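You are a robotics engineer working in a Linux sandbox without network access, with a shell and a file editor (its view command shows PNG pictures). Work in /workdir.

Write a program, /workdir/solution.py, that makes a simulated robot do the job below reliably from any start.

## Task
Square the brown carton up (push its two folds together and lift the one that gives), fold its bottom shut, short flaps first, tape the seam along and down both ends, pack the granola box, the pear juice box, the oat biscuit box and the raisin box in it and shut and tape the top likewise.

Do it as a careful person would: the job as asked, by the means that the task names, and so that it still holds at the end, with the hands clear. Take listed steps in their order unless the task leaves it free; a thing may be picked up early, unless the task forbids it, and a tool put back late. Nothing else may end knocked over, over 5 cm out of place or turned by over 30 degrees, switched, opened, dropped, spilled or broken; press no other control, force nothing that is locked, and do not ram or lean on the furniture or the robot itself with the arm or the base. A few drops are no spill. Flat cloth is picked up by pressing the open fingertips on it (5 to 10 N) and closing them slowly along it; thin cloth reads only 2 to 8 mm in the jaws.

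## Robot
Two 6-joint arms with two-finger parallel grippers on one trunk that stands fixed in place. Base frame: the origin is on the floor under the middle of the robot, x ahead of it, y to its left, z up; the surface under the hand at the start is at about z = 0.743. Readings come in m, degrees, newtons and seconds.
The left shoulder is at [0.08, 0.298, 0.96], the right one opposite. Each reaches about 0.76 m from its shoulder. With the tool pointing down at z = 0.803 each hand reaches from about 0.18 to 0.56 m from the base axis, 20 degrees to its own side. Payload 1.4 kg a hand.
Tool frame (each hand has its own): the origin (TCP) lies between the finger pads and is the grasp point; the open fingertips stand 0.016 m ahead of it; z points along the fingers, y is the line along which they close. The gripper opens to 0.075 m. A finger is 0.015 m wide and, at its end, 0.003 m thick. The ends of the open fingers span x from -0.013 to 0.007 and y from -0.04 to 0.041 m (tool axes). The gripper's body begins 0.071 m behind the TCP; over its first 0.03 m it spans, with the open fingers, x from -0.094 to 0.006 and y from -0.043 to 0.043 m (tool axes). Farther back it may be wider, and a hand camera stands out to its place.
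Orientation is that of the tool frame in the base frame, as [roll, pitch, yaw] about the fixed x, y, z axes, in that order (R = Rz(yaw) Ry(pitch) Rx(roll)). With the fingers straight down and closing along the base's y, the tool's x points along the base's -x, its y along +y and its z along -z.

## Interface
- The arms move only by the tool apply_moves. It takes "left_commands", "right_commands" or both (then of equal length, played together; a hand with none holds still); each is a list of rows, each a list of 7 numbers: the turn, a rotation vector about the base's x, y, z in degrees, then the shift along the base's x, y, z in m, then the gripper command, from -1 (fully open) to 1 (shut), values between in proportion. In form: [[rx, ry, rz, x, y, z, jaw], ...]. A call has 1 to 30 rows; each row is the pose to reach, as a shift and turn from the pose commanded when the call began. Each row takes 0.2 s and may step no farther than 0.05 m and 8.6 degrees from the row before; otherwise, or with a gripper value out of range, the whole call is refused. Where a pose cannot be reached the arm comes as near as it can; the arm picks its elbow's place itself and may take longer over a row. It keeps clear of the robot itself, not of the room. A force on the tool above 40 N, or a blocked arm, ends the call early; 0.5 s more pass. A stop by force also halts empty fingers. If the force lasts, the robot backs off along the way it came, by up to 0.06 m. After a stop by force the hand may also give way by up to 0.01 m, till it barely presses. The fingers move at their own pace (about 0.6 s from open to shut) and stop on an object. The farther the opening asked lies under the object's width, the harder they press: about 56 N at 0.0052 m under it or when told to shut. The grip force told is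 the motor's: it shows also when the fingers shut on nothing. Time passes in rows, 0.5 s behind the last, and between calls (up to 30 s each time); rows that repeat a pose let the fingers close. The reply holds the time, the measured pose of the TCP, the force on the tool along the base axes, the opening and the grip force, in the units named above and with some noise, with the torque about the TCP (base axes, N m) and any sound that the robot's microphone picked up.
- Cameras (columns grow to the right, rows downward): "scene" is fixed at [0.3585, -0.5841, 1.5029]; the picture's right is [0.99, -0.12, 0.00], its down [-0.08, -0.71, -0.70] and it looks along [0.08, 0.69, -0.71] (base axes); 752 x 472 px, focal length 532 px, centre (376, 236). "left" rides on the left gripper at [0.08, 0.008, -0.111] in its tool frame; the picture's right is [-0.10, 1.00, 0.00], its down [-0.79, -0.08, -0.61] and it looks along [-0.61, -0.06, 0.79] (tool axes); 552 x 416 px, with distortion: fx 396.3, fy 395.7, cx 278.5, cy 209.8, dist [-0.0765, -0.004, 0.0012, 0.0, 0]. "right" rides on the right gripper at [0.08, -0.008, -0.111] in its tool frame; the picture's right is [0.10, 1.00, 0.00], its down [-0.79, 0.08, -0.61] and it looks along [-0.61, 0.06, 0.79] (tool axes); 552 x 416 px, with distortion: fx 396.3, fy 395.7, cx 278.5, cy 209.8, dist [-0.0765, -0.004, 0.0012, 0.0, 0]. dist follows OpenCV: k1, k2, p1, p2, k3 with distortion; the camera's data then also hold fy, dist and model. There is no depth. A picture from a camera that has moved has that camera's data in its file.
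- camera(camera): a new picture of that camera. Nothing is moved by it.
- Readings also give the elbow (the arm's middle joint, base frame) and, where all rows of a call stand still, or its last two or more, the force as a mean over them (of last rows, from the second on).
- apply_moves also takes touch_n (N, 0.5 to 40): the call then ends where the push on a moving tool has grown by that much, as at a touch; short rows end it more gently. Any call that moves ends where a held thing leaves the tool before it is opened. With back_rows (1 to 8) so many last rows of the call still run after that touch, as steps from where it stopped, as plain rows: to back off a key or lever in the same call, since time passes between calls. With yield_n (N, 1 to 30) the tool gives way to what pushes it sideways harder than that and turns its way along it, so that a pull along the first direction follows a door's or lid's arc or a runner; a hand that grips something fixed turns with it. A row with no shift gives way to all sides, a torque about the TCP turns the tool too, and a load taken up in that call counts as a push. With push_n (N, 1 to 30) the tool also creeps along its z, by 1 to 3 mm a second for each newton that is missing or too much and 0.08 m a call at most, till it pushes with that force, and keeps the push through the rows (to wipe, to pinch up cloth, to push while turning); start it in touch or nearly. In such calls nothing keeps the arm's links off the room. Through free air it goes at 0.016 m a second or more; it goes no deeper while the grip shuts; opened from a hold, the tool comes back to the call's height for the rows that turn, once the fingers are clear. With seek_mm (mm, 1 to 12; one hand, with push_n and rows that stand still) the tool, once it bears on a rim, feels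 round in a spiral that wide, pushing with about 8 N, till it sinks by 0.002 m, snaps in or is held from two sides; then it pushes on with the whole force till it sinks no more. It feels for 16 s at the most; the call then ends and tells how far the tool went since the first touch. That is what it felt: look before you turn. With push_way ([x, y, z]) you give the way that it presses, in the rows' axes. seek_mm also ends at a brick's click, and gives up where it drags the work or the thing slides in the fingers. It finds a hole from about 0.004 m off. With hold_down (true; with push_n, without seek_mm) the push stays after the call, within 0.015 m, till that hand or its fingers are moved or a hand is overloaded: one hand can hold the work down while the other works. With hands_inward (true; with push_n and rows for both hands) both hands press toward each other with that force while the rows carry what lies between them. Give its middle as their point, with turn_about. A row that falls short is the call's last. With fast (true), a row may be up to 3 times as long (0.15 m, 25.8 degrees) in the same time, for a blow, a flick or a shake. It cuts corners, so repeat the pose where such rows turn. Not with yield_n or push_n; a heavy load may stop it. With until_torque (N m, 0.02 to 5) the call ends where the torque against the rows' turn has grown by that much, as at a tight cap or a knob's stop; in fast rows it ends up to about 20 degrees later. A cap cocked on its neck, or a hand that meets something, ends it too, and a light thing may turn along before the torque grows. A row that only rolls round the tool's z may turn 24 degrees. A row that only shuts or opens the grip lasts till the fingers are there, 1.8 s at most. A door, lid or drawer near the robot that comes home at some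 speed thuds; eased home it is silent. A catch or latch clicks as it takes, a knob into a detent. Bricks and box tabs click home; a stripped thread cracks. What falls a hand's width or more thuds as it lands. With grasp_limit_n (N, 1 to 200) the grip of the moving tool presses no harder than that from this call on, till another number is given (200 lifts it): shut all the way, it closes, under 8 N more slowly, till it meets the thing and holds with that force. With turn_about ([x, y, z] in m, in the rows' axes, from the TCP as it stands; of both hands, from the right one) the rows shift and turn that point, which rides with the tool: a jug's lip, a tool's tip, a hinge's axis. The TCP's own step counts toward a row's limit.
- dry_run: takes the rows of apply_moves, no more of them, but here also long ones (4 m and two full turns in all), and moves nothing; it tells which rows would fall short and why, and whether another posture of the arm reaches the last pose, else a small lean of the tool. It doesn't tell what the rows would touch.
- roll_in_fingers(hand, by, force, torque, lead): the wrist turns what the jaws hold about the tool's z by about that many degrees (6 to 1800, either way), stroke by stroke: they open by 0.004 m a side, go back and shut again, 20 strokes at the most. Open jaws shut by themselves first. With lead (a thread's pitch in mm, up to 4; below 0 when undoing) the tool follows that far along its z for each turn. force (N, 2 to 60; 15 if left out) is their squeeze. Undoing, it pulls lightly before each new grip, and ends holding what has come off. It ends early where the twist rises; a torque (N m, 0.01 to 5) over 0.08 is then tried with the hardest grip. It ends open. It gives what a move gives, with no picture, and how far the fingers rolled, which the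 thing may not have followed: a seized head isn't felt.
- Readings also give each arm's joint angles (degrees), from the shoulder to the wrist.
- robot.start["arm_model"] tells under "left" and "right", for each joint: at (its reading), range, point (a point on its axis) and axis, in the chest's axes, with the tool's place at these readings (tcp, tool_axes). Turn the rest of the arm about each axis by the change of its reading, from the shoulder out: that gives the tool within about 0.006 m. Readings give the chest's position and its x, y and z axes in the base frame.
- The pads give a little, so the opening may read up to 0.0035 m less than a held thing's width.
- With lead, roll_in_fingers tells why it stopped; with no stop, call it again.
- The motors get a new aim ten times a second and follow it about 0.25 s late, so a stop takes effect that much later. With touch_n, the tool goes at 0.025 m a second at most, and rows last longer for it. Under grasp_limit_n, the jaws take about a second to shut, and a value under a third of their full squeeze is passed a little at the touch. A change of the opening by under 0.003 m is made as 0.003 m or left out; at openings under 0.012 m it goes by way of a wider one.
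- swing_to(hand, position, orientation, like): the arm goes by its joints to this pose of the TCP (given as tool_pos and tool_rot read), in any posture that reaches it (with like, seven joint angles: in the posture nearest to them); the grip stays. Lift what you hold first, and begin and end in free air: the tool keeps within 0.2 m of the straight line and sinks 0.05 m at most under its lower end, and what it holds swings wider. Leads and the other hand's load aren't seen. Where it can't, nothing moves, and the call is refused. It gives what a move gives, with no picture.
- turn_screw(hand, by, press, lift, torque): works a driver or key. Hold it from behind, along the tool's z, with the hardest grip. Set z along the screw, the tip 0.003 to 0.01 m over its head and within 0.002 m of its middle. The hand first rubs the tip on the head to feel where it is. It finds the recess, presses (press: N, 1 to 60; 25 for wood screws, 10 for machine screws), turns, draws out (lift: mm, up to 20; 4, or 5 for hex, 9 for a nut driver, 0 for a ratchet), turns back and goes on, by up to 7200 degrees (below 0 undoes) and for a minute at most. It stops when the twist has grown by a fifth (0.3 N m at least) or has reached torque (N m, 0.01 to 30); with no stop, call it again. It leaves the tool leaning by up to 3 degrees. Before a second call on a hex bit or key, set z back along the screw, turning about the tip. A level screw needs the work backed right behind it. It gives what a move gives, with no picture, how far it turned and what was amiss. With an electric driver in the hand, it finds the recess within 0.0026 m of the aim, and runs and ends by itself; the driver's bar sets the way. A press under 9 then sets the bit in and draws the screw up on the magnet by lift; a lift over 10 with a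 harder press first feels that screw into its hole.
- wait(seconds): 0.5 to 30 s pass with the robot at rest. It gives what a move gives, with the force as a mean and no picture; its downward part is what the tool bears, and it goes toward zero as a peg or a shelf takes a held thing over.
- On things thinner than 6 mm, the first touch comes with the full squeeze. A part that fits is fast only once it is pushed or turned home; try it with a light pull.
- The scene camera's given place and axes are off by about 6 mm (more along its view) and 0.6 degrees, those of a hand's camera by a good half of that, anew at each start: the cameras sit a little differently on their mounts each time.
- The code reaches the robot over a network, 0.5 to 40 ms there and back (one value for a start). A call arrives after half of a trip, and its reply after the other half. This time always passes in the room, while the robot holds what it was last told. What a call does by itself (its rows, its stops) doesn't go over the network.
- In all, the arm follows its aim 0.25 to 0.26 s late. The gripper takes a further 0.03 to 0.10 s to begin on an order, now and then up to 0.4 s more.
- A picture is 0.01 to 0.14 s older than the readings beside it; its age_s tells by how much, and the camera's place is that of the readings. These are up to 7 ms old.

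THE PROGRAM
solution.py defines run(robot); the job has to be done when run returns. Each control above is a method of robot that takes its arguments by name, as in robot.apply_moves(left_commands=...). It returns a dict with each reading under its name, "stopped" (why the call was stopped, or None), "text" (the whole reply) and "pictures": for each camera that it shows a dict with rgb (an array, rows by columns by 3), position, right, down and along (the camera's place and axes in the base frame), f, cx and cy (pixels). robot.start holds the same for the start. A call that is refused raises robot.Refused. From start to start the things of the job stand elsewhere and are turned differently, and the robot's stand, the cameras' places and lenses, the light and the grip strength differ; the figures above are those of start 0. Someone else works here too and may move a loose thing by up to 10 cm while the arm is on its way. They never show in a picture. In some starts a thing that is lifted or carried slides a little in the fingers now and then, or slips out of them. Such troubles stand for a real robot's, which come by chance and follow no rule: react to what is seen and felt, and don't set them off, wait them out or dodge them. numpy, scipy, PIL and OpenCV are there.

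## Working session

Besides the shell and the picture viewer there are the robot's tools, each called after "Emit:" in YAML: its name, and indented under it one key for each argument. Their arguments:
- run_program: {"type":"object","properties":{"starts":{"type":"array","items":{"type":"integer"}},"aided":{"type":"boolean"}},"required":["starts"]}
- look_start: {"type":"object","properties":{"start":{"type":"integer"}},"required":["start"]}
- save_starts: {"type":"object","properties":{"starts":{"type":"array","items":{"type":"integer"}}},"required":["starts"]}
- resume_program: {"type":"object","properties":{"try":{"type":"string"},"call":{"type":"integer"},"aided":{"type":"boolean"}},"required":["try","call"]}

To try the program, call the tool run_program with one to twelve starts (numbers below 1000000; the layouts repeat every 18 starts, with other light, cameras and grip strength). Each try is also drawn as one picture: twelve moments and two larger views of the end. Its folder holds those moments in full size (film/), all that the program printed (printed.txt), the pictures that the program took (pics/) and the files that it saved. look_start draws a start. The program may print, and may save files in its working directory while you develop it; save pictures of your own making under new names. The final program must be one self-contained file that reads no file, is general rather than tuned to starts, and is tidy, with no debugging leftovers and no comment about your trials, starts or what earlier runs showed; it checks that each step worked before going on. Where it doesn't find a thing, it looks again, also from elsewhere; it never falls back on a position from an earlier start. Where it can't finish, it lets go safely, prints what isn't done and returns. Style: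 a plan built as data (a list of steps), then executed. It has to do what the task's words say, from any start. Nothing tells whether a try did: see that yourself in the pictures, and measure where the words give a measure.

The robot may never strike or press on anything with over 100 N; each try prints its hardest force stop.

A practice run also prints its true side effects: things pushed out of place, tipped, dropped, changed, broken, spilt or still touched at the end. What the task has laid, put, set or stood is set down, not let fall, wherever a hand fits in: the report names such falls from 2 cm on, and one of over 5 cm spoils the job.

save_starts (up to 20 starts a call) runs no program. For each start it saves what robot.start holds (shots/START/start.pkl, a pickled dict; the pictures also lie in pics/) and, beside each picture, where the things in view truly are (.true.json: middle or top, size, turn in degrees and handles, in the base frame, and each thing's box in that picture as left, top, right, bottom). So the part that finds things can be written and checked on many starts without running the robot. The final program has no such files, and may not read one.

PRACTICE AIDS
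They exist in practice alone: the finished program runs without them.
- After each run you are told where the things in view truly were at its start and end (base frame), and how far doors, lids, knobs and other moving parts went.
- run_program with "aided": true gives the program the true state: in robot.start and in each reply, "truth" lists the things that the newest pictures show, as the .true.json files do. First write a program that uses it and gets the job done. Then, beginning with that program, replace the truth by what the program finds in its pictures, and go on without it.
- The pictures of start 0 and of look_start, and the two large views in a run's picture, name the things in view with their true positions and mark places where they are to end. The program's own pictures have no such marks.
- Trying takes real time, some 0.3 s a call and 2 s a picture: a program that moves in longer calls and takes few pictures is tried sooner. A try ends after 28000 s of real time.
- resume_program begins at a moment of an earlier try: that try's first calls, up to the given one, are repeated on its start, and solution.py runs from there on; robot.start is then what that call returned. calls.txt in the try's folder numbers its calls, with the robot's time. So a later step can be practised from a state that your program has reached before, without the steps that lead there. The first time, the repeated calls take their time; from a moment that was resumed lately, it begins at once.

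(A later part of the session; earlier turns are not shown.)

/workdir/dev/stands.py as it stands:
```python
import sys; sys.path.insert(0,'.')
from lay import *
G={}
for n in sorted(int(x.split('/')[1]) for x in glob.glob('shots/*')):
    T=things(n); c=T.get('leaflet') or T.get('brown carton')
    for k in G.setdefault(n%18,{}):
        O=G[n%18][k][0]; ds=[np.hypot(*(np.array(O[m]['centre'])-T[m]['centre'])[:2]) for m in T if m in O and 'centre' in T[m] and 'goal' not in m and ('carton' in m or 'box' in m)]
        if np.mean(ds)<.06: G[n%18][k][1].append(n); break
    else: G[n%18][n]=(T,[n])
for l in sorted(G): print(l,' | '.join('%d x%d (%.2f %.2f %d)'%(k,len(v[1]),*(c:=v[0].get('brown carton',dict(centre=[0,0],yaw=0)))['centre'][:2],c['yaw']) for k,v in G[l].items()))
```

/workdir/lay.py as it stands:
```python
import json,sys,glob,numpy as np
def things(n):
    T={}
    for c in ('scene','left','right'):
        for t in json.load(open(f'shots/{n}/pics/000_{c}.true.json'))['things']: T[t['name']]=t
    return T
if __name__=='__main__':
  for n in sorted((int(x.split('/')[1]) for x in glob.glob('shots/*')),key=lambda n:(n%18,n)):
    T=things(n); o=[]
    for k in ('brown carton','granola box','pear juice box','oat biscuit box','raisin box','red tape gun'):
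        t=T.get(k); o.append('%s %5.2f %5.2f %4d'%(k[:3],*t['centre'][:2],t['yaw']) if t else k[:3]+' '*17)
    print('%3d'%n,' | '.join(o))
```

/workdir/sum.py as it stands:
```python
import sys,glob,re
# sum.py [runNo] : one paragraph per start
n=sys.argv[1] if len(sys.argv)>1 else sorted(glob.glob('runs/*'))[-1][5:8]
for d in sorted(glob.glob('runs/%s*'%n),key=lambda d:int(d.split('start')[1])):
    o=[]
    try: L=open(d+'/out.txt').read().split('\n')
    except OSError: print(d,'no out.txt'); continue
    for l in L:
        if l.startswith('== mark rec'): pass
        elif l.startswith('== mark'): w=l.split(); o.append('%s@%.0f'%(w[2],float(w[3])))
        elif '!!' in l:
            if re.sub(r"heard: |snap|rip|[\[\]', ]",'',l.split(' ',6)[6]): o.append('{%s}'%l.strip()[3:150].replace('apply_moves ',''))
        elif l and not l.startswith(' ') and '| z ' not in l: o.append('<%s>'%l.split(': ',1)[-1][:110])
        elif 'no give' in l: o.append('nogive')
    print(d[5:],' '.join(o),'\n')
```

Emit:
run_program:
  starts: [1000,2011,3073,24,215,7]
  aided: true

```text
start 1000: the program ran to its end; ended at 2150 s after 1215 calls; force stops 1, the hardest at 40 N; side effects: none; picture: runs/135_start1000/film.png
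truly, at the start (base frame, m): brown carton middle [0.292, -0.184, 0.748], turned -139.0 degrees; granola box middle [0.416, -0.041, 0.764], turned 53.0 degrees; brown carton inside top [0.262, -0.15, 0.835], turned -139.0 degrees; pear juice box middle [0.483, 0.122, 0.764], turned -144.0 degrees; oat biscuit box middle [0.596, 0.081, 0.761], turned 132.0 degrees; raisin box middle [0.674, -0.039, 0.758], turned -155.0 degrees; brown carton left top flap middle [0.378, -0.228, 0.755], turned to 0.0 degrees (shut 90.0, open 0.0); brown carton left wall middle [0.318, -0.161, 0.755], turned to 2.0 degrees (shut 90.0, open 0.0); brown carton front top flap middle [0.354, -0.254, 0.748], turned to 0.0 degrees (shut 90.0, open 0.0); brown carton left bottom flap middle [0.259, -0.093, 0.755], turned to 0.0 degrees (shut 90.0, open 0.0); brown carton front bottom flap middle [0.23, -0.113, 0.748], turned to 0.0 degrees (shut 90.0, open 0.0); brown carton back top flap middle [0.227, -0.366, 0.758], turned to 0.0 degrees (shut 90.0, open 0.0); brown carton back wall middle [0.165, -0.296, 0.758], turned to 178.0 degrees (shut 90.0, open 0.0); brown carton back bottom flap middle [0.103, -0.226, 0.758], turned to 0.0 degrees (shut 90.0, open 0.0); leaflet middle [0.479, -0.524, 0.879], turned -139.0 degrees
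truly, at the end (base frame, m): brown carton middle [0.463, -0.044, 0.799], turned -41.0 degrees; red tape gun middle [-0.025, -0.492, 0.775], turned -19.0 degrees; leaflet middle [0.481, -0.526, 0.879], turned -139.0 degrees; brown carton back wall middle [0.348, -0.175, 0.799], turned to 90.2 degrees (shut 90.0, open 0.0); brown carton back top flap middle [0.377, -0.142, 0.849], turned to 90.2 degrees (shut 90.0, open 0.0)
truly, parts that move: brown carton left top flap turns from 90 (shut) to 0 (open) degrees: 0 at the start, -0.2 to 106.5 on the way, 89.9 at the end; brown carton left wall turns from 90 (shut) to 0 (open) degrees: 2 at the start, 2 to 135 on the way, 89.8 at the end; brown carton front top flap turns from 90 (shut) to 0 (open) degrees: 0 at the start, -7.8 to 90.3 on the way, 90.1 at the end; brown carton left bottom flap turns from 90 (shut) to 0 (open) degrees: 0 at the start, -0.9 to 106.3 on the way, 89.7 at the end; brown carton front bottom flap turns from 90 (shut) to 0 (open) degrees: 0 at the start, -3.8 to 90.3 on the way, 90 at the end; brown carton back top flap turns from 90 (shut) to 0 (open) degrees: 0 at the start, -0.2 to 90.3 on the way, 90.2 at the end; brown carton back wall turns from 90 (shut) to 0 (open) degrees: 178 at the start, 45 to 178 on the way, 90.2 at the end; brown carton back bottom flap turns from 90 (shut) to 0 (open) degrees: 0 at the start, -9.1 to 90.3 on the way, 90 at the end

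start 2011: the program ran to its end; ended at 1537 s after 817 calls; force stops 0; side effects: none; picture: runs/135_start2011/film.png
truly, at the start (base frame, m): brown carton middle [0.363, -0.196, 0.747], turned -155.0 degrees; granola box middle [0.417, 0.102, 0.763], turned 85.0 degrees; brown carton inside top [0.344, -0.156, 0.834], turned -155.0 degrees; pear juice box middle [0.714, 0.055, 0.763], turned -143.0 degrees; oat biscuit box middle [0.482, -0.026, 0.76], turned 146.0 degrees; raisin box middle [0.536, 0.152, 0.757], turned 40.0 degrees; brown carton left wall middle [0.395, -0.181, 0.754], turned to 2.0 degrees (shut 90.0, open 0.0); brown carton back wall middle [0.21, -0.269, 0.757], turned to 178.0 degrees (shut 90.0, open 0.0); brown carton front top flap middle [0.403, -0.281, 0.747], turned to 0.0 degrees (shut 90.0, open 0.0); brown carton left top flap middle [0.433, -0.262, 0.754], turned to 0.0 degrees (shut 90.0, open 0.0); brown carton back top flap middle [0.25, -0.353, 0.757], turned to 0.0 degrees (shut 90.0, open 0.0); brown carton front bottom flap middle [0.323, -0.111, 0.747], turned to 0.0 degrees (shut 90.0, open 0.0); brown carton left bottom flap middle [0.356, -0.1, 0.754], turned to 0.0 degrees (shut 90.0, open 0.0); brown carton back bottom flap middle [0.169, -0.184, 0.757], turned to 0.0 degrees (shut 90.0, open 0.0); brown carton right bottom flap middle [0.139, -0.202, 0.75], turned to -0.0 degrees (shut 90.0, open 0.0); leaflet middle [0.526, -0.449, 0.878], turned -126.0 degrees
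truly, at the end (base frame, m): brown carton middle [0.478, 0.042, 0.798], turned -32.0 degrees; red tape gun middle [0.071, -0.515, 0.774], turned -23.0 degrees; leaflet middle [0.528, -0.452, 0.878], turned -127.0 degrees
truly, parts that move: brown carton left wall turns from 90 (shut) to 0 (open) degrees: 2 at the start, 2 to 135 on the way, 89.8 at the end; brown carton back wall turns from 90 (shut) to 0 (open) degrees: 178 at the start, 45 to 178 on the way, 90.2 at the end; brown carton front top flap turns from 90 (shut) to 0 (open) degrees: 0 at the start, -7 to 90.3 on the way, 90.2 at the end; brown carton left top flap turns from 90 (shut) to 0 (open) degrees: 0 at the start, -0.4 to 106.6 on the way, 90 at the end; brown carton back top flap turns from 90 (shut) to 0 (open) degrees: 0 at the start, -1.1 to 90.3 on the way, 90.2 at the end; brown carton front bottom flap turns from 90 (shut) to 0 (open) degrees: 0 at the start, -4.8 to 90.3 on the way, 90 at the end; brown carton left bottom flap turns from 90 (shut) to 0 (open) degrees: 0 at the start, -1.4 to 106.7 on the way, 89.7 at the end; brown carton back bottom flap turns from 90 (shut) to 0 (open) degrees: 0 at the start, -8.9 to 90.3 on the way, 90 at the end

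start 3073: the program ran to its end; ended at 694 s after 332 calls; force stops 1, the hardest at 42 N; side effects: none; picture: runs/135_start3073/film.png
truly, at the start (base frame, m): granola box middle [0.347, 0.092, 0.766], turned 85.0 degrees; brown carton inside top [0.274, -0.166, 0.837], turned -155.0 degrees; pear juice box middle [0.644, 0.045, 0.766], turned -143.0 degrees; oat biscuit box middle [0.412, -0.037, 0.763], turned 146.0 degrees; raisin box middle [0.466, 0.141, 0.76], turned 40.0 degrees; brown carton left wall middle [0.325, -0.192, 0.757], turned to 2.0 degrees (shut 90.0, open 0.0); brown carton left bottom flap middle [0.286, -0.11, 0.757], turned to 0.0 degrees (shut 90.0, open 0.0); brown carton front bottom flap middle [0.253, -0.122, 0.75], turned to 0.0 degrees (shut 90.0, open 0.0); brown carton left top flap middle [0.363, -0.273, 0.757], turned to 0.0 degrees (shut 90.0, open 0.0); brown carton front top flap middle [0.333, -0.291, 0.75], turned to 0.0 degrees (shut 90.0, open 0.0); brown carton back wall middle [0.14, -0.279, 0.76], turned to 178.0 degrees (shut 90.0, open 0.0); brown carton back bottom flap middle [0.099, -0.194, 0.76], turned to 0.0 degrees (shut 90.0, open 0.0); brown carton back top flap middle [0.18, -0.364, 0.76], turned to 0.0 degrees (shut 90.0, open 0.0); leaflet middle [0.456, -0.46, 0.881], turned -126.0 degrees
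truly, at the end (base frame, m): brown carton middle [0.263, -0.132, 0.75], turned -131.0 degrees; granola box middle [0.444, 0.271, 0.766], turned 177.0 degrees; brown carton inside top [0.229, -0.103, 0.837], turned -131.0 degrees; pear juice box middle [0.6, 0.109, 0.766], turned -147.0 degrees; oat biscuit box middle [0.672, 0.175, 0.763], turned 139.0 degrees; raisin box middle [0.57, 0.232, 0.76], turned -7.0 degrees; brown carton back wall middle [0.151, -0.26, 0.76], turned to 178.0 degrees (shut 90.0, open 0.0); brown carton back top flap middle [0.221, -0.322, 0.76], turned to 0.0 degrees (shut 90.0, open 0.0); brown carton back bottom flap middle [0.08, -0.198, 0.76], turned to 0.0 degrees (shut 90.0, open 0.0); brown carton left wall middle [0.286, -0.106, 0.757], turned to 2.0 degrees (shut 90.0, open 0.0); brown carton front top flap middle [0.333, -0.194, 0.75], turned to -0.0 degrees (shut 90.0, open 0.0); brown carton front bottom flap middle [0.192, -0.071, 0.75], turned to 0.1 degrees (shut 90.0, open 0.0); brown carton left top flap middle [0.353, -0.165, 0.757], turned to 0.3 degrees (shut 90.0, open 0.0); brown carton left bottom flap middle [0.218, -0.047, 0.757], turned to 0.0 degrees (shut 90.0, open 0.0); leaflet middle [0.456, -0.46, 0.881], turned -126.0 degrees; red tape gun middle [0.002, -0.527, 0.777], turned -23.0 degrees
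truly, parts that move: brown carton left wall turns from 90 (shut) to 0 (open) degrees: 2 at the start, 2 to 2 on the way, 2 at the end; brown carton left bottom flap turns from 90 (shut) to 0 (open) degrees: 0 at the start, 0 to 0 on the way, 0 at the end; brown carton front bottom flap turns from 90 (shut) to 0 (open) degrees: 0 at the start, 0 to 0.1 on the way, 0.1 at the end; brown carton left top flap turns from 90 (shut) to 0 (open) degrees: 0 at the start, 0 to 0.4 on the way, 0.3 at the end; brown carton front top flap turns from 90 (shut) to 0 (open) degrees: 0 at the start, 0 to 0 on the way, -0 at the end; brown carton back wall turns from 90 (shut) to 0 (open) degrees: 178 at the start, 178 to 178 on the way, 178 at the end; brown carton back bottom flap turns from 90 (shut) to 0 (open) degrees: 0 at the start, 0 to 0 on the way, 0 at the end; brown carton back top flap turns from 90 (shut) to 0 (open) degrees: 0 at the start, 0 to 0 on the way, 0 at the end

start 24: the program ran to its end; ended at 433 s after 262 calls; force stops 0; side effects: none; picture: runs/135_start24/film.png
truly, at the start (base frame, m): brown carton middle [0.645, -0.032, 0.748], turned 7.0 degrees; granola box middle [0.425, 0.04, 0.765], turned -101.0 degrees; brown carton inside top [0.65, -0.076, 0.835], turned 7.0 degrees; pear juice box middle [0.454, -0.084, 0.765], turned -104.0 degrees; oat biscuit box middle [0.237, 0.053, 0.762], turned 67.0 degrees; raisin box middle [0.362, -0.103, 0.759], turned 103.0 degrees; brown carton left top flap middle [0.599, 0.053, 0.755], turned to 0.0 degrees (shut 90.0, open 0.0); brown carton left bottom flap middle [0.621, -0.125, 0.755], turned to 0.0 degrees (shut 90.0, open 0.0); brown carton left wall middle [0.61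, -0.036, 0.755], turned to 2.0 degrees (shut 90.0, open 0.0); brown carton front top flap middle [0.633, 0.061, 0.748], turned to 0.0 degrees (shut 90.0, open 0.0); brown carton front bottom flap middle [0.656, -0.125, 0.748], turned to 0.0 degrees (shut 90.0, open 0.0)
truly, at the end (base frame, m): brown carton middle [0.376, 0.092, 0.748], turned -81.0 degrees; granola box middle [0.272, 0.329, 0.765], turned -172.0 degrees; pear juice box middle [0.233, -0.167, 0.764], turned -107.0 degrees; oat biscuit box middle [0.4, 0.35, 0.762], turned -171.0 degrees; raisin box middle [0.605, 0.196, 0.759], turned 169.0 degrees; brown carton back bottom flap middle [0.299, -0.027, 0.885], turned to 0.2 degrees (shut 90.0, open 0.0); brown carton left bottom flap middle [0.276, 0.146, 0.818], turned to 0.2 degrees (shut 90.0, open 0.0); brown carton left wall middle [0.365, 0.16, 0.818], turned to 51.5 degrees (shut 90.0, open 0.0); brown carton right bottom flap middle [0.314, -0.094, 0.816], turned to -0.1 degrees (shut 90.0, open 0.0); brown carton back wall middle [0.392, -0.013, 0.885], turned to 128.5 degrees (shut 90.0, open 0.0); brown carton left top flap middle [0.454, 0.173, 0.818], turned to 0.3 degrees (shut 90.0, open 0.0); brown carton front bottom flap middle [0.283, 0.077, 0.749], turned to 0.2 degrees (shut 90.0, open 0.0); brown carton right wall middle [0.403, -0.081, 0.816], turned to 51.5 degrees (shut 90.0, open 0.0); brown carton back top flap middle [0.485, 0.002, 0.885], turned to 0.4 degrees (shut 90.0, open 0.0); brown carton front top flap middle [0.468, 0.106, 0.749], turned to 0.3 degrees (shut 90.0, open 0.0); brown carton right top flap middle [0.491, -0.067, 0.816], turned to -0.1 degrees (shut 90.0, open 0.0)
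truly, parts that move: brown carton left top flap turns from 90 (shut) to 0 (open) degrees: 0 at the start, 0 to 0.3 on the way, 0.3 at the end; brown carton left bottom flap turns from 90 (shut) to 0 (open) degrees: 0 at the start, 0 to 0.3 on the way, 0.2 at the end; brown carton left wall turns from 90 (shut) to 0 (open) degrees: 2 at the start, 2 to 109.3 on the way, 51.5 at the end; brown carton front top flap turns from 90 (shut) to 0 (open) degrees: 0 at the start, 0 to 0.3 on the way, 0.3 at the end; brown carton front bottom flap turns from 90 (shut) to 0 (open) degrees: 0 at the start, 0 to 0.2 on the way, 0.2 at the end; brown carton back top flap turns from 90 (shut) to 0 (open) degrees: 0 at the start, 0 to 0.5 on the way, 0.4 at the end; brown carton back wall turns from 90 (shut) to 0 (open) degrees: 178 at the start, 70.7 to 178 on the way, 128.5 at the end; brown carton right top flap turns from 90 (shut) to 0 (open) degrees: -0 at the start, -0.1 to -0 on the way, -0.1 at the end

start 215: the program ran to its end; ended at 2028 s after 1045 calls; force stops 2, the hardest at 61 N; side effects: none; picture: runs/135_start215/film.png
truly, at the start (base frame, m): brown carton middle [0.381, -0.224, 0.747], turned -114.0 degrees; granola box middle [0.347, 0.036, 0.764], turned -151.0 degrees; brown carton inside top [0.34, -0.206, 0.834], turned -114.0 degrees; pear juice box middle [0.59, 0.128, 0.764], turned 142.0 degrees; oat biscuit box middle [0.556, -0.1, 0.761], turned -27.0 degrees; raisin box middle [0.64, -0.013, 0.758], turned -157.0 degrees; brown carton front bottom flap middle [0.295, -0.186, 0.747], turned to 0.0 degrees (shut 90.0, open 0.0); brown carton back bottom flap middle [0.226, -0.341, 0.757], turned to 0.0 degrees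 (shut 90.0, open 0.0); brown carton left bottom flap middle [0.313, -0.155, 0.754], turned to 0.0 degrees (shut 90.0, open 0.0); brown carton back wall middle [0.312, -0.379, 0.757], turned to 178.0 degrees (shut 90.0, open 0.0); brown carton left wall middle [0.395, -0.192, 0.754], turned to 2.0 degrees (shut 90.0, open 0.0); brown carton front top flap middle [0.466, -0.262, 0.747], turned to 0.0 degrees (shut 90.0, open 0.0); brown carton left top flap middle [0.477, -0.228, 0.754], turned to 0.0 degrees (shut 90.0, open 0.0); brown carton back top flap middle [0.398, -0.417, 0.757], turned to 0.0 degrees (shut 90.0, open 0.0); leaflet middle [0.605, -0.444, 0.878], turned -128.0 degrees; red tape gun middle [0.108, -0.58, 0.775], turned -55.0 degrees
truly, at the end (base frame, m): brown carton middle [0.518, -0.037, 0.798], turned -47.0 degrees; brown carton back top flap middle [0.423, -0.127, 0.848], turned to 90.3 degrees (shut 90.0, open 0.0); brown carton back wall middle [0.392, -0.156, 0.798], turned to 90.3 degrees (shut 90.0, open 0.0); brown carton left top flap middle [0.401, -0.039, 0.845], turned to 90.0 degrees (shut 90.0, open 0.0); brown carton right top flap middle [0.509, -0.154, 0.845], turned to 90.0 degrees (shut 90.0, open 0.0); brown carton front top flap middle [0.486, -0.067, 0.848], turned to 90.3 degrees (shut 90.0, open 0.0); brown carton left wall middle [0.371, -0.008, 0.798], turned to 89.7 degrees (shut 90.0, open 0.0); red tape gun middle [0.291, -0.485, 0.775], turned 73.0 degrees; brown carton right wall middle [0.538, -0.186, 0.798], turned to 89.7 degrees (shut 90.0, open 0.0)
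truly, parts that move: brown carton front bottom flap turns from 90 (shut) to 0 (open) degrees: 0 at the start, 0 to 90.3 on the way, 90 at the end; brown carton back bottom flap turns from 90 (shut) to 0 (open) degrees: 0 at the start, -9.2 to 90.3 on the way, 90 at the end; brown carton left bottom flap turns from 90 (shut) to 0 (open) degrees: 0 at the start, 0 to 111.3 on the way, 89.7 at the end; brown carton back wall turns from 90 (shut) to 0 (open) degrees: 178 at the start, 45 to 178 on the way, 90.3 at the end; brown carton left wall turns from 90 (shut) to 0 (open) degrees: 2 at the start, 2 to 135 on the way, 89.7 at the end; brown carton front top flap turns from 90 (shut) to 0 (open) degrees: 0 at the start, -8 to 90.3 on the way, 90.3 at the end; brown carton left top flap turns from 90 (shut) to 0 (open) degrees: 0 at the start, -0.7 to 106.1 on the way, 90 at the end; brown carton back top flap turns from 90 (shut) to 0 (open) degrees: 0 at the start, -1.1 to 90.3 on the way, 90.3 at the end

start 7: the program ran to its end; ended at 1432 s after 724 calls; force stops 0; side effects: none; picture: runs/135_start7/film.png
truly, at the start (base frame, m): brown carton middle [0.422, 0.107, 0.733], turned -27.0 degrees; granola box middle [0.271, 0.372, 0.749], turned -155.0 degrees; brown carton inside top [0.402, 0.067, 0.82], turned -27.0 degrees; pear juice box middle [0.173, 0.437, 0.749], turned 97.0 degrees; oat biscuit box middle [0.397, 0.466, 0.746], turned 75.0 degrees; raisin box middle [0.477, 0.576, 0.743], turned -147.0 degrees; brown carton left bottom flap middle [0.35, 0.043, 0.74], turned to 0.0 degrees (shut 90.0, open 0.0); brown carton front bottom flap middle [0.38, 0.023, 0.733], turned to 0.0 degrees (shut 90.0, open 0.0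); brown carton left wall middle [0.391, 0.123, 0.74], turned to 2.0 degrees (shut 90.0, open 0.0); brown carton left top flap middle [0.431, 0.203, 0.74], turned to 0.0 degrees (shut 90.0, open 0.0); brown carton front top flap middle [0.464, 0.191, 0.733], turned to 0.0 degrees (shut 90.0, open 0.0); brown carton back bottom flap middle [0.532, -0.053, 0.743], turned to 0.0 degrees (shut 90.0, open 0.0); brown carton back wall middle [0.574, 0.031, 0.743], turned to 178.0 degrees (shut 90.0, open 0.0); brown carton back top flap middle [0.616, 0.115, 0.743], turned to 0.0 degrees (shut 90.0, open 0.0)
truly, at the end (base frame, m): brown carton middle [0.514, -0.071, 0.783], turned -128.0 degrees; granola box middle [0.44, -0.1, 0.756], turned 49.0 degrees; brown carton inside top [0.445, -0.018, 0.739], turned -128.0 degrees; pear juice box middle [0.146, 0.372, 0.749], turned 100.0 degrees; oat biscuit box middle [0.378, -0.05, 0.753], turned -128.0 degrees; raisin box middle [0.495, -0.01, 0.75], turned -124.0 degrees; brown carton right top flap middle [0.37, -0.115, 0.874], turned to 0.6 degrees (shut 90.0, open 0.0); brown carton back top flap middle [0.374, 0.033, 0.878], turned to -0.2 degrees (shut 90.0, open 0.0); brown carton right wall middle [0.37, -0.115, 0.784], turned to 89.0 degrees (shut 90.0, open 0.0); brown carton front top flap middle [0.514, -0.071, 0.877], turned to -0.5 degrees (shut 90.0, open 0.0); brown carton back wall middle [0.374, 0.033, 0.784], turned to 91.0 degrees (shut 90.0, open 0.0); brown carton left top flap middle [0.518, 0.077, 0.874], turned to 1.4 degrees (shut 90.0, open 0.0); brown carton right bottom flap middle [0.396, -0.081, 0.737], turned to 89.7 degrees (shut 90.0, open 0.0); brown carton back bottom flap middle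 [0.409, 0.007, 0.733], turned to 89.9 degrees (shut 90.0, open 0.0); brown carton left wall middle [0.518, 0.078, 0.784], turned to 89.0 degrees (shut 90.0, open 0.0); brown carton front bottom flap middle [0.48, -0.044, 0.733], turned to 89.9 degrees (shut 90.0, open 0.0)
truly, parts that move: brown carton left bottom flap turns from 90 (shut) to 0 (open) degrees: 0 at the start, -0.2 to 111.2 on the way, 89.7 at the end; brown carton front bottom flap turns from 90 (shut) to 0 (open) degrees: 0 at the start, -3.5 to 90.3 on the way, 89.9 at the end; brown carton left wall turns from 90 (shut) to 0 (open) degrees: 2 at the start, 2 to 135 on the way, 89 at the end; brown carton left top flap turns from 90 (shut) to 0 (open) degrees: 0 at the start, 0 to 3.2 on the way, 1.4 at the end; brown carton front top flap turns from 90 (shut) to 0 (open) degrees: 0 at the start, -5.8 to 8.3 on the way, -0.5 at the end; brown carton back bottom flap turns from 90 (shut) to 0 (open) degrees: 0 at the start, -9.1 to 90.3 on the way, 89.9 at the end; brown carton back wall turns from 90 (shut) to 0 (open) degrees: 178 at the start, 45 to 178 on the way, 91 at the end; brown carton back top flap turns from 90 (shut) to 0 (open) degrees: 0 at the start, -0.2 to 4.3 on the way, -0.2 at the end
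```

```bash
cd /workdir; python3 sum.py 135 | cut -c1-1500
```

```text
135_start7 survey@25 square@169 gun@259 {285.6 ["left hand out of reach, approached as far as the arm can: row 1 (row 1: the arm can't take that pose from this posture; short b} stand@294 shorts@393 longs@506 tape@640 flip@732 pack1@801 pack2@854 pack3@907 {917.4 ["left hand out of reach, approached as far as the arm can: row 13 (row 13: the arm would meet the robot's body; short by 0.004 m} <the carton was in the way of a box> fail1@952 <the carton was in the way of a box> fail2@1004 <the carton was in the way of a box> fail3@1054 <the carton was in the way of a box> fail4@1104 <the carton was in the way of a box> fail5@1156 <the carton was in the way of a box> fail6@1211 <the carton was in the way of a box> fail7@1267 <the carton was in the way of a box> fail8@1318 <the carton was in the way of a box> fail9@1369 <the carton was in the way of a box> fail10@1422 <GAVE UP (Failed) at pack4> end@1432 

135_start24 survey@28 {70.7 ["left hand out of reach, approached as far as the arm can: row 13 (row 13: the arm would meet the robot's body; short by 0.004 m } {381.4 ["left hand out of reach, approached as far as the arm can: row 1 (row 1: the arm would meet the robot's body; short by 0.005 m a} {382.9 ["left hand out of reach, approached as far as the arm can: row 1 (row 1: the arm would meet the robot's body; short by 0.021 m a} {384.3 ["left hand out of reach, approached as far as the arm can: row 1 (row 1: the arm would meet the robot's body; short by 0.007 m a} {385.9 ["left hand out of reach, approached as far as the arm can: row 1 (row 1: the arm would meet the robot's body; short by 0.027 m a} {387.4 ["left hand out of reach, approached as far as the arm can: row 1 (row 1: the arm would meet the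 robot's body; short by 0.026 m a} {388.2 ["left hand out of reach, approached as far as the arm can: row 1 (row 1: the arm would meet the robot's body; short by 0.032 m a} {389.0 ["left hand out of reach, approached as far as the arm can: row 1 (row 1: the arm would meet the robot's body; short by 0.031 m a} {389.8 ["left hand out of reach, approached as far as the arm can: row 1 (row 1: the arm would meet the robot's body; short by 0.031 m a} {390.5 ["left hand out of reach, approached as far as the arm can: row 1 (row 1: the arm would meet the robot's body; short by 0.031 m a} {391.3 ["left hand out of reach, approached as far as the arm can: row 1 (row 1: the arm would mee

135_start215 survey@25 square@248 gun@248 stand@272 shorts@369 longs@473 tape@616 flip@684 pack1@760 pack2@808 pack3@861 <the oat biscuit box has been moved> fail1@894 pack4@1016 {1075.9 ["right hand out of reach, approached as far as the arm can: row 29 (row 29: the arm would meet the robot's body; short by 0.013} <the arms have stopped: stopped in row 30 (right hand): the force on the tool passed its limit at 40 N (the rea> fail2@1077 shorts2@1148 longs2@1256 {1338.7 ['left hand out of reach, approached as far as the arm can: row 1 (row 1: the arm would meet the other arm; short by 0.011 m and} {1339.8 ['left hand out of reach, approached as far as the arm can: row 3 (row 3: the arm would meet the other arm; short by 0.021 m and} {1340.6 ['left hand out of reach, approached as far as the arm can: row 1 (row 1: the arm would meet the other arm; short by 0.027 m and} {1341.3 ['left hand out of reach, approached as far as the arm can: row 1 (row 1: the arm would meet the other arm; short by 0.028 m and} {1342.0 ['left hand out of reach, approached as far as the arm can: row 1 (row 1: the arm would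 meet the other arm; short by 0.029 m and} {1342.8 ['left hand out of reach, approached as far as the arm can: row 1 (row 1: the arm would meet the other arm; short by 0.029 m and} {1343.5 ['left hand out of reach, approached as far as the arm can: row 1 (row 1: the arm would meet the other arm; short by 0.027 m and} <the arms have stopped: they do not get on> fail3@1344 {1404.6 ['sto

135_start1000 survey@25 <there is no way to slide the carton> fail1@275 square@578 gun@631 stand@738 shorts@831 longs@938 tape@1061 flip@1129 <the raisin box has been moved> fail2@1167 pack1@1234 pack2@1289 pack3@1466 {1482.4 ['stopped in row 3 (right hand): the force on the tool passed its limit at 40 N (the readings are from after the stop); the comm} <the arms have stopped: stopped in row 3 (right hand): the force on the tool passed its limit at 40 N (the read> fail3@1484 pack4@1585 shorts2@1685 longs2@1789 {1894.9 ['stopped in row 5 (right hand): the held thing left the tool; the commanded pose is now the measured one']} <the arms have stopped: stopped in row 5 (right hand): the held thing left the tool; the commanded pose is now > fail4@1896 tape2@2057 {2084.8 ["right hand out of reach, approached as far as the arm can: row 1 (row 1: the arm would meet the robot's body; short by 0.019 m} {2086.2 ["right hand out of reach, approached as far as the arm can: row 1 (row 1: the arm would meet the robot's body; short by 0.044 m} <the arms have stopped: a pose is out of reach> fail5@2088 {2091.3 ["right hand out of reach, approached as far as the arm can: row 1 (row 1: the arm would meet the robot's body; short by 0.005 m} {2123.5 ["right hand out of reach, approached as far as the arm can: row 9 (row 9: the arm would meet the robot's body; short by 0.007 m} {2125.6 ["right hand out of reach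, approached as far as the arm can: row 2 (row 2: the arm would meet the robot's body; s

135_start2011 survey@25 {234.7 ["left hand out of reach, approached as far as the arm can: row 5 (row 5: the arm would meet the robot's body; short by 0.005 m a} {236.1 ["left hand out of reach, approached as far as the arm can: row 1 (row 1: the arm would meet the robot's body; short by 0.01 m an} {237.5 ["left hand out of reach, approached as far as the arm can: row 1 (row 1: the arm would meet the robot's body; short by 0.013 m a} {238.9 ["left hand out of reach, approached as far as the arm can: row 1 (row 1: the arm would meet the robot's body; short by 0.018 m a} {240.4 ["left hand out of reach, approached as far as the arm can: row 1 (row 1: the arm would meet the robot's body; short by 0.021 m a} {241.8 ["left hand out of reach, approached as far as the arm can: row 1 (row 1: the arm would meet the robot's body; short by 0.025 m a} {243.4 ["left hand out of reach, approached as far as the arm can: row 1 (row 1: the arm would meet the robot's body; short by 0.03 m an} {244.9 ["left hand out of reach, approached as far as the arm can: row 1 (row 1: the arm would meet the robot's body; short by 0.031 m a} {246.4 ["left hand out of reach, approached as far as the arm can: row 1 (row 1: the arm would meet the robot's body; short by 0.029 m a} {247.9 ["left hand out of reach, approached as far as the arm can: row 1 (row 1: the arm would meet the robot's body; short by 0.018 m a} {249.3 ["left hand out of reach, approached as far as the arm can: row 1 (row 1: the arm would m

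135_start3073 survey@25 <there is no way to slide the carton> fail1@269 <there is no way to slide the carton> fail2@293 <there is no way to slide the carton> fail3@328 {399.5 ["left hand out of reach, approached as far as the arm can: row 19 (row 19: the arm would meet the robot's body; short by 0.008 m} {401.3 ["left hand out of reach, approached as far as the arm can: row 3 (row 3: the arm would meet the robot's body; short by 0.006 m a} {402.9 ["left hand out of reach, approached as far as the arm can: row 1 (row 1: the arm would meet the robot's body; short by 0.004 m a} {404.5 ["left hand out of reach, approached as far as the arm can: row 2 (row 2: the arm would meet the robot's body; short by 0.009 m a} {406.2 ["left hand out of reach, approached as far as the arm can: row 2 (row 2: the arm would meet the robot's body; short by 0.007 m a} {407.8 ["left hand out of reach, approached as far as the arm can: row 2 (row 2: the arm would meet the robot's body; short by 0.009 m a} {409.2 ["left hand out of reach, approached as far as the arm can: row 1 (row 1: the arm would meet the robot's body; short by 0.012 m a} {410.8 ["left hand out of reach, approached as far as the arm can: row 1 (row 1: the arm would meet the robot's body; short by 0.011 m a} {412.2 ["left hand out of reach, approached as far as the arm can: row 1 (row 1: the arm would meet the robot's body; short by 0.012 m a} {413.7 ["left hand out of reach, approached as far as the arm can: row 1 (row 1: the arm w
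```

```bash
cd /workdir && python3 dev/stands.py | cut -c1-260; cat sum.py; cat lg.sh
```

```text
0 0 x17 (0.38 0.05 -70)
1 1 x4 (0.52 -0.11 -124) | 19 x13 (0.39 -0.29 -124)
2 2 x18 (0.47 -0.15 -104)
3 3 x15 (0.47 -0.28 -100) | 21 x3 (0.48 -0.19 -100)
4 4 x12 (0.00 0.00 0) | 58 x6 (0.43 -0.16 -80)
5 5 x7 (0.00 0.00 0) | 23 x11 (0.46 -0.26 -101)
6 6 x13 (0.40 -0.09 -83) | 24 x7 (0.65 -0.03 7)
7 7 x5 (0.42 0.11 -27) | 25 x13 (0.37 -0.22 -72)
8 8 x18 (0.52 -0.12 -95)
9 9 x17 (0.36 -0.07 9)
10 10 x16 (0.36 -0.28 -94) | 1000 x7 (0.29 -0.18 -139) | 1144 x3 (0.52 -0.14 -94)
11 11 x4 (0.35 -0.13 -149) | 29 x13 (0.49 -0.12 -104)
12 12 x18 (0.49 -0.04 -62)
13 13 x14 (0.00 0.00 0) | 2011 x3 (0.36 -0.20 -155) | 3073 x1 (0.00 0.00 0)
14 14 x18 (0.41 -0.13 -104)
15 15 x18 (0.41 -0.29 -107)
16 16 x13 (0.39 -0.25 -106) | 106 x3 (0.36 -0.15 -106) | 2050 x2 (0.26 -0.13 -106)
17 17 x14 (0.45 -0.09 -69) | 89 x4 (0.38 -0.22 -114)
import sys,glob,re
# sum.py [runNo] : one paragraph per start
n=sys.argv[1] if len(sys.argv)>1 else sorted(glob.glob('runs/*'))[-1][5:8]
for d in sorted(glob.glob('runs/%s*'%n),key=lambda d:int(d.split('start')[1])):
    o=[]
    try: L=open(d+'/out.txt').read().split('\n')
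    except OSError: print(d,'no out.txt'); continue
    for l in L:
        if l.startswith('== mark rec'): pass
        elif l.startswith('== mark'): w=l.split(); o.append('%s@%.0f'%(w[2],float(w[3])))
        elif '!!' in l:
            if re.sub(r"heard: |snap|rip|[\[\]', ]",'',l.split(' ',6)[6]): o.append('{%s}'%l.strip()[3:150].replace('apply_moves ',''))
        elif l and not l.startswith(' ') and '| z ' not in l: o.append('<%s>'%l.split(': ',1)[-1][:110])
        elif 'no give' in l: o.append('nogive')
    print(d[5:],' '.join(o),'\n')
#!/bin/bash
# lg.sh run_start : compact log
cut -c1-210 runs/${1/_/_start}/out.txt | sed 's/  */ /g; s/ felt \[/ f[/; s/ trim \[/ t[/; s/ moved \[/ m[/; s/ miss \[/ [/g; s/^ roll (/ (/; s/\[ /[/g; s/\. / /g; s/\.\]/]/g; s/the force on the tool passed.*/FORCE/'
```

```bash
cd /workdir && cat src/n_pack.py | sed -n 40,165p; grep -n "mark pack3" -A28 runs/135_start7/out.txt | cut -c1-200
```

```text
        robot.follow(held[1:-1], step=0.015, turn=6, rest=0)
        bench.carton = replace(start, tip=start.tip + 90)
        robot.follow(held[-1:], step=0.005, rest=2)
        robot.follow([stages[-1], each(stages[-1], lambda aim: aim.shifted(-0.03 * aim.force))], step=0.012)
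        bench.look()
        if bench.carton.tip == start.tip:
            raise Failed('the carton has not turned')


SLOTS = [(1, -1), (-1, -1), (1, 1), (-1, 1)]          # the corners of the carton's floor, in the order of filling
SWINGS = (0, -12, -24)                                # how the hand may lean across the carton as it comes in


def in_slot(box, slot):
    """A box in a corner of the carton, in the carton's axes."""
    row, end = slot
    return replace(box, place=vec(0.005 + 0.037 * row, end * (box.size[0] / 2 + 0.011), 1.5 * CARD - HEIGHT / 2), yaw=90 * end)


def on_table(carton, packed):
    return Thing(packed.name, carton.at(*packed.place), carton.yaw + packed.yaw)


def way_in(carton, box, grasp, swing):
    """Aims that lower a box down the middle of the carton and then bring it into its corner, tilted a little."""
    x, y, _ = box.place
    tilt, aims = 1 if x < 0 else -18, []
    for across, back, rise, lean in ((0, 0.012, HEIGHT + FLAP + 0.02, swing), (0, 0.01, 0.13, swing / 2 - 4),
                                     (0, 0.006, 0.06, -9), (x, 0.003, 0.05, tilt), (x, 0, 0.026 * abs(sin(tilt)), tilt)):
        R = carton.R @ Ry(lean) @ Rz(box.yaw)
        place = carton.at(across, y - np.sign(y) * back, box.place[2] + rise)
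        aims.append(Aim(place + turned(R, grasp.p), R @ grasp.R, point=ZERO))
    return aims


def ease_of_packing(bench, carton, box):
    """The room to spare on the way in, for each swing and each grasp."""
    inside = carton.blocks(solid=False) + [replace(on_table(carton, other).blocks()[0], touchable=True)
                                           for other in bench.packed.values()]
    return np.array([bench.robot.comfort('left', [(aim, inside) for aim in way_in(carton, box, box_grasps(box), swing)], 0.06)
                     for swing in SWINGS])


def room_to_pack(bench, carton):
    bench, spare = bench.imagined(), []
    for slot in SLOTS[len(bench.packed):]:
        box = in_slot(Thing(BOXES[0], ZERO, 0), slot)
        spare.append(ease_of_packing(bench, carton, box).max())
        bench.packed = {**bench.packed, slot: box}
        if spare[-1] < 0:
            break
    return 2 * min(spare)


def share_inside(bench, name):
    """The share of the carton's floor on which a box's colour shows from above."""
    carton = bench.carton
    side, swivel = combinations((-90, 90), (0, -20, 20))
    R = slant(carton.yaw + side + swivel, 120)
    aims = Aim(carton.at(0, 0, 0.31) - R @ CAMERA, R, point=ZERO)
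    spare = bench.robot.comfort('left', [(aims, bench.surroundings())], FULL_OPENING)
    bench.robot.travel(bench.obstacles(), FULL_OPENING, left=aims[np.argmax(np.minimum(spare, ENOUGH))], right=bench.resting('right'))
    view = bench.view('left')
    x, y = combinations(np.linspace(-0.45, 0.45, 40), np.linspace(-0.47, 0.47, 56))
    return looks_like(name, sample(view.tones, view.project(carton.at(x * WIDTH, y * LENGTH, -0.015))[None]), SHADED_COLOUR).mean()


def account_for(bench, name, let_go_inside):
    """Note a box that has left the jaws as packed, unless it lies on the table or is lost; tells whether it is packed."""
    if share_inside(bench, name) > 0.008 or (not bench.search(name) and let_go_inside):
        bench.packed[name] = in_slot(bench.things.pop(name), SLOTS[len(bench.packed)])
    return name in bench.packed


def put_in(bench, box, way):
    """Take a held box along a way into the carton, let it go there and draw the hand out."""
    robot, carton = bench.robot, bench.carton
    robot.travel(bench.surroundings(box.name) + carton.blocks(solid=False), pace=0.8, left=way[0])
    robot.settle('left')
    robot.move(step=0.015, turn=4, left=way[1:-1])
    robot.settle('left')
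    lower(robot, 'left', way[-1])
    if robot.place('left')[2] > way[-1].p[2] + 0.018:
        off_the_wall = -0.012 * np.sign(box.place[1]) * carton.R[:, 1]
        robot.move(step=0.01, left=way[-2].shifted(off_the_wall))
        lower(robot, 'left', way[-1].shifted(off_the_wall))
    if norm(robot.place('left') - robot.aim('left').p) > 0.03:
        raise Failed(f'the {box.name} does not get down into the carton')
    let_go(bench, box.name, box.size[1] + 0.009)
    robot.move(step=0.02, left=way[-2::-1])


def pack_a_box(bench):
    """Pack whichever box is the easiest to take."""
    robot = bench.robot
    if not bench.loose_boxes():
        return
    bring_carton(bench, (0.41, -0.03, -40), room_to_pack)
    carton, slot = bench.carton, SLOTS[len(bench.packed)]
    inside = {box.name: ease_of_packing(bench, carton, in_slot(box, slot)) for box in bench.loose_boxes()}

    def best_grasp(*boxes):
        ways = [way for box in boxes for way in both_ways(box)]
        spare = np.array([np.minimum(ease_of_grasps(bench, way), inside[way.name]) for way in ways])
        awkward = (np.abs(SWINGS)[:, None] + np.abs(BOX_LEAN - 30) - 400 * BOX_OFFSET) / 30000
        way, swing, grasp = np.unravel_index(np.argmax(spare - awkward), spare.shape)
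        return (ways[way], box_grasps(ways[way])[grasp], SWINGS[swing]) if spare.max() > 0.003 else None

    if not best_grasp(*bench.loose_boxes()):
        if not any(move_box(bench, name, best_grasp) for name in inside):
            shift_carton(bench, carton.moved(-0.15 * bench.table.R[:, 1]))
            move_box(bench, bench.loose_boxes()[0].name, lambda moved: moved.place[1] > 0.14)
            raise Failed('the carton was in the way of a box')
        bench.look()
        if miss_between(bench.carton, carton) > 0.025 or not best_grasp(*bench.loose_boxes()):
            raise Failed('the carton has been moved')
    box, grasp, swing = best_grasp(*bench.loose_boxes())
    bench.things[box.name] = box
    pick_up(bench, 'left', box.name, grasp)
    put_in(bench, in_slot(box, slot), way_in(bench.carton, in_slot(box, slot), grasp, swing))
    if not account_for(bench, box.name, True):
        raise Failed(f'the {box.name} is not in the carton')
    bench.look()
124:== mark pack3 906.8 cpu 83
125-  > choose_station (0.46 0.05 -41) -> (0.46 0.05 -41) spare 0.020 
126-  > drag pear juice box (0.17 0.44 95) -> (0.25 0.41 95) left z [-0.32 -0.38 -0.87] nx 0.17
127-   spot True pear 1,-0,-1 | z 3
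128-   !! 917.4 apply_moves ["left hand out of reach, approached as far as the arm can: row 13 (row 13: the arm would meet the robot's body; short by 0.004 m and 4.0 degrees)"]
129-   spot True pear -1,-1,-1 | z 3
130-   spot True pear 17,-2,-11 | z 3
131-  > plan_shift (0.46 0.05 -41) -> (0.44 -0.02 -41)
132-   see#149 t=952 [ 0.438 -0.02 ] yaw -39 skew 1 n1 f0 l0 r3 sup 0.57/152 | err [-1. -3.  3.] -1 wall 89.0 bb=90 rb=90
133-pack a box: the carton was in the way of a box
134-== mark fail1 952.1 cpu 90
135-   see#152 t=961 [ 0.439 -0.02 ] yaw -39 skew 1 n1 f0 l1 r3 sup 0.56/147 | err [ 0. -3.  3.] -1 wall 89.0 bb=90 rb=90
136-== mark rec1 961.3 cpu 93
137-  > choose_station (0.44 -0.02 -39) -> (0.47 0.05 -40) spare 0.019 
138-  > plan_shift (0.44 -0.02 -39) -> (0.47 0.05 -40)
139-   see#155 t=982 [0.463 0.044] yaw -40 skew 1 n0 f-0 l0 r4 sup 0.60/135 | err [-2. -2.  3.] -1 wall 89.0 bb=90 rb=90
140-  > plan_shift (0.46 0.04 -40) -> (0.45 -0.02 -40)
141-   see#158 t=1004 [ 0.446 -0.021] yaw -39 skew 1 n0 f0 l1 r3 sup 0.58/157 | err [ 0. -2.  3.] -1 wall 89.0 bb=90 fb=90 rb=90
142-pack a box: the carton was in the way of a box
143-== mark fail2 1004.2 cpu 98
144-   see#161 t=1013 [ 0.447 -0.021] yaw -39 skew 1 n0 f1 l1 r2 sup 0.59/160 | err [ 1. -2.  3.] -1 wall 89.0 bb=90 fb=90 rb=90
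145-== mark rec2 1013.3 cpu 101
146-  > choose_station (0.45 -0.02 -39) -> (0.47 0.05 -40) spare 0.020 
147-  > plan_shift (0.45 -0.02 -39) -> (0.47 0.05 -40)
148-   see#164 t=1034 [0.463 0.045] yaw -40 skew 2 n1 f-0 l1 r4 sup 0.57/134 | err [-1. -2.  3.] -1 wall 89.0 bb=90 rb=90
149-  > plan_shift (0.46 0.05 -40) -> (0.45 -0.02 -40)
150-   see#167 t=1054 [ 0.444 -0.022] yaw -38 skew 1 n1 f0 l1 r4 sup 0.60/162 | err [-1. -3.  3.] -1 wall 89.0 bb=90 fb=90 rb=90
151-pack a box: the carton was in the way of a box
152-== mark fail3 1053.8 cpu 106
```

```bash
cd /workdir && python3 - <<'E'
s=open('sum.py').read()
s=s.replace("""o.append('{%s}'%l.strip()[3:150].replace('apply_moves ',''))""","""
                t=re.sub(r'out of reach, approached as far as the arm can: row \\d+ \\(row \\d+: the arm |apply_moves |\\(the readings.*|; the commanded.*|the force on the tool passed its |[\\[\\]"]','',l.strip()[3:])[:100]
                k=re.sub(r'[\\d.]','',t)
                if o and o[-1].rstrip('+').endswith('}') and k==last: o[-1]+='+'
                else: o.append('{%s}'%t)
                last=k""").replace("    o=[]\n","    o=[]; last=None\n").replace("[:110])","[:60])")
open('sum.py','w').write(s)
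E
python3 sum.py 135 | cut -c1-2200 | tail -n +3; grep -n "pear" runs/119_start7/out.txt | cut -c1-200; grep -n "TRUNK\|MAST\|berth" src/*.py | cut -c1-220; grep -n "^TRUNK" old/src_122/*.py
```

```text
135_start24 survey@28 {70.7 left hand would meet the robot's body; short by 0.004 m and 0.0 degrees)}++++++++++++ <the arms have stopped: they do not get on> fail1@394 {394.5 left hand would meet the robot's body; short by 0.006 m and 2.0 degrees)} <the carton does not look as expected> fail2@409 <the carton does not look as expected> fail3@421 <the carton does not look as expected> <GAVE UP (Failed) at square> end@433 

135_start215 survey@25 square@248 gun@248 stand@272 shorts@369 longs@473 tape@616 flip@684 pack1@760 pack2@808 pack3@861 <the oat biscuit box has been moved> fail1@894 pack4@1016 {1075.9 right hand would meet the robot's body; short by 0.013 m and 2.0 degrees), 'stopped in row 30} <the arms have stopped: stopped in row 30 (right hand): the f> fail2@1077 shorts2@1148 longs2@1256 {1338.7 'left hand would meet the other arm; short by 0.011 m and 1.0 degrees)'}++++++ <the arms have stopped: they do not get on> fail3@1344 {1404.6 'stopped in row 9 (left hand): limit at 61 N } <the arms have stopped: stopped in row 9 (left hand): the for> fail4@1406 <the tape gun sits askew in the jaws> fail5@1488 <the tape gun sits askew in the jaws> fail6@1567 <the tape gun sits askew in the jaws> fail7@1645 <the tape gun sits askew in the jaws> fail8@1722 <the tape gun sits askew in the jaws> fail9@1798 <the tape gun sits askew in the jaws> fail10@1873 <the tape gun sits askew in the jaws> fail11@1948 <the tape gun sits askew in the jaws> fail12@2007 <GAVE UP (Failed) at tape2> end@2028 

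135_start1000 survey@25 <there is no way to slide the carton> fail1@275 square@578 gun@631 stand@738 shorts@831 longs@938 tape@1061 flip@1129 <the raisin box has been moved> fail2@1167 pack1@1234 pack2@1289 pack3@1466 {1482.4 'stopped in row 3 (right hand): limit at 40 N } <the arms have stopped: stopped in row 3 (right hand): the fo> fail3@1484 pack4@1585 shorts2@1685 longs2@1789 {1894.9 'stopped in row 5 (right hand): the held thing left the tool} <the arms have stopped: stopped in row 5 (right hand): the he> fail4@1896 tape2@2057 {2084.8 right hand would meet the robot's body; short by 0.019 m and 1.0 degrees)}+ <the arms have stopped: a pose is out of reach> fail5@2088 {2091.3 right hand would meet the robot's body; short by 0.005 m and 1.0 degrees)}++++++++ home@2146 clear@2150 end@2150 

135_start2011 survey@25 {234.7 left hand would meet the robot's body; short by 0.005 m and 0.0 degrees)}+++++++++++ square@322 gun@322 stand@367 {449.6 'stopped in row 2 (left hand): the held thing left the tool} {451.7 swing_to 'stopped (right hand): the held thing left the tool} {454.1 'stopped in row 3 (left hand): the held thing left the tool} shorts@468 longs@576 tape@723 flip@802 pack1@875 pack2@924 pack3@977 pack4@1089 shorts2@1188 longs2@1317 {1361.5 'the right wrist leant on something, up to 12 N', 'stopped in row 13 (right hand): the arm wa} <the arms have stopped: stopped in row 13 (right hand): the a> fail1@1363 tape2@1504 home@1534 clear@1537 end@1537 

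135_start3073 survey@25 <there is no way to slide the carton> fail1@269 <there is no way to slide the carton> fail2@293 <there is no way to slide the carton> fail3@328 {399.5 left hand would meet the robot's body; short by 0.008 m and 5.0 degrees)}+++++++++++++++ <the arms have stopped: they do not get on> fail4@424 {425.2 left hand would meet the robot's body; short by 0.003 m and 1.0 degrees)}++++++ <the arms have stopped: a pose is out of reach> fail5@476 {477.2 left hand would meet the robot's body; short by 0.003 m and 1.0 degrees)} <there is no way to slide the carton> fail6@488 {573.3 left hand would meet the robot's body; short by 0.004 m and 1.0 degrees)}+++++ {584.4 'stopped in row 12 (left hand): limit at 42 N } <the arms have stopped: stopped in row 12 (left hand): the fo> fail7@586 {615.6 left hand would meet the robot's body; short by 0.016 m and 7.0 degrees)}++++++++++++++ <the arms have stopped: they do not get on> fail8@632 {633.0 left hand would meet the robot's body; short by 0.005 m and 1.0 degrees)} <there is no way to slide the carton> fail9@642 <there is no way to slide the carton> fail10@668 <GAVE UP (Failed) at square> end@694 

5:gran 0,-0,-1 | pear 1,1,-2 | oat  2,-1,-0 | rais 3,-1,0 | z 3 [ 0.3 -0.2  0.4  2.   1.1 -2.6] [-0.2  0.8  0.4 -2.2  0.7 -0.3]
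138:  > drag pear juice box (0.17 0.44 95) -> (0.25 0.41 95) left z [-0.32 -0.39 -0.87] nx 0.17
139:   spot True pear 0,-1,-1 | z 3
141:   spot True pear 0,-0,-1 | z 3
142:   spot True pear -1,-1,-1 | z 3
143:   spot True pear -1,-1,-1 | z 3
144:   spot True pear -1,-1,-0 | z 3
145:   spot True pear -1,-1,-1 | z 3
146:  > pick_up pear juice box (0.24 0.41 88) off 0.015 dip 55
147:   spot True pear 1,0,0 | z 3
148:   spot True pear 1,2,-1 | z 3
150:     packed: gran [ 39. -65. -30.] yaw 0 tilt 0 | rais [-31. -40. -36.] yaw 0 tilt 0 | oat  [ 36.  60. -33.] yaw 0 tilt 0 | pear [-31.  54. -30.] yaw 0 tilt 0 |
src/b_arm.py:17:TRUNK = Block(vec(0.045, 0, 0.766), np.eye(3), vec(0.232, 0.866, 0.222))
src/b_arm.py:18:MAST = Block(vec(-0.028, 0, 1.2), np.eye(3), vec(0.065, 0.06, 0.8))
src/b_arm.py:202:        self.berth = 0.0                           # how much more room the trunk is given once it has been in the way
src/b_arm.py:273:        self.berth += 0.006 * ("robot's body" in self.reply['text'])
src/b_arm.py:337:        body = [Block(part.centre + misread, part.R, part.size + 2 * self.berth) for part in (TRUNK, MAST)]
src/c_view.py:80:        shown[shown] = ~np.any(hit & (along > 0) & (along < length), axis=1) & (TRUNK.distance(past_trunk) > 0)
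src/y_plan.py:92:    bench.robot.daring = bench.robot.berth = 0.0
old/src_122/b_arm.py:17:TRUNK = Block(vec(-0.05, 0, 0.766), np.eye(3), vec(0.422, 0.866, 0.222))
```

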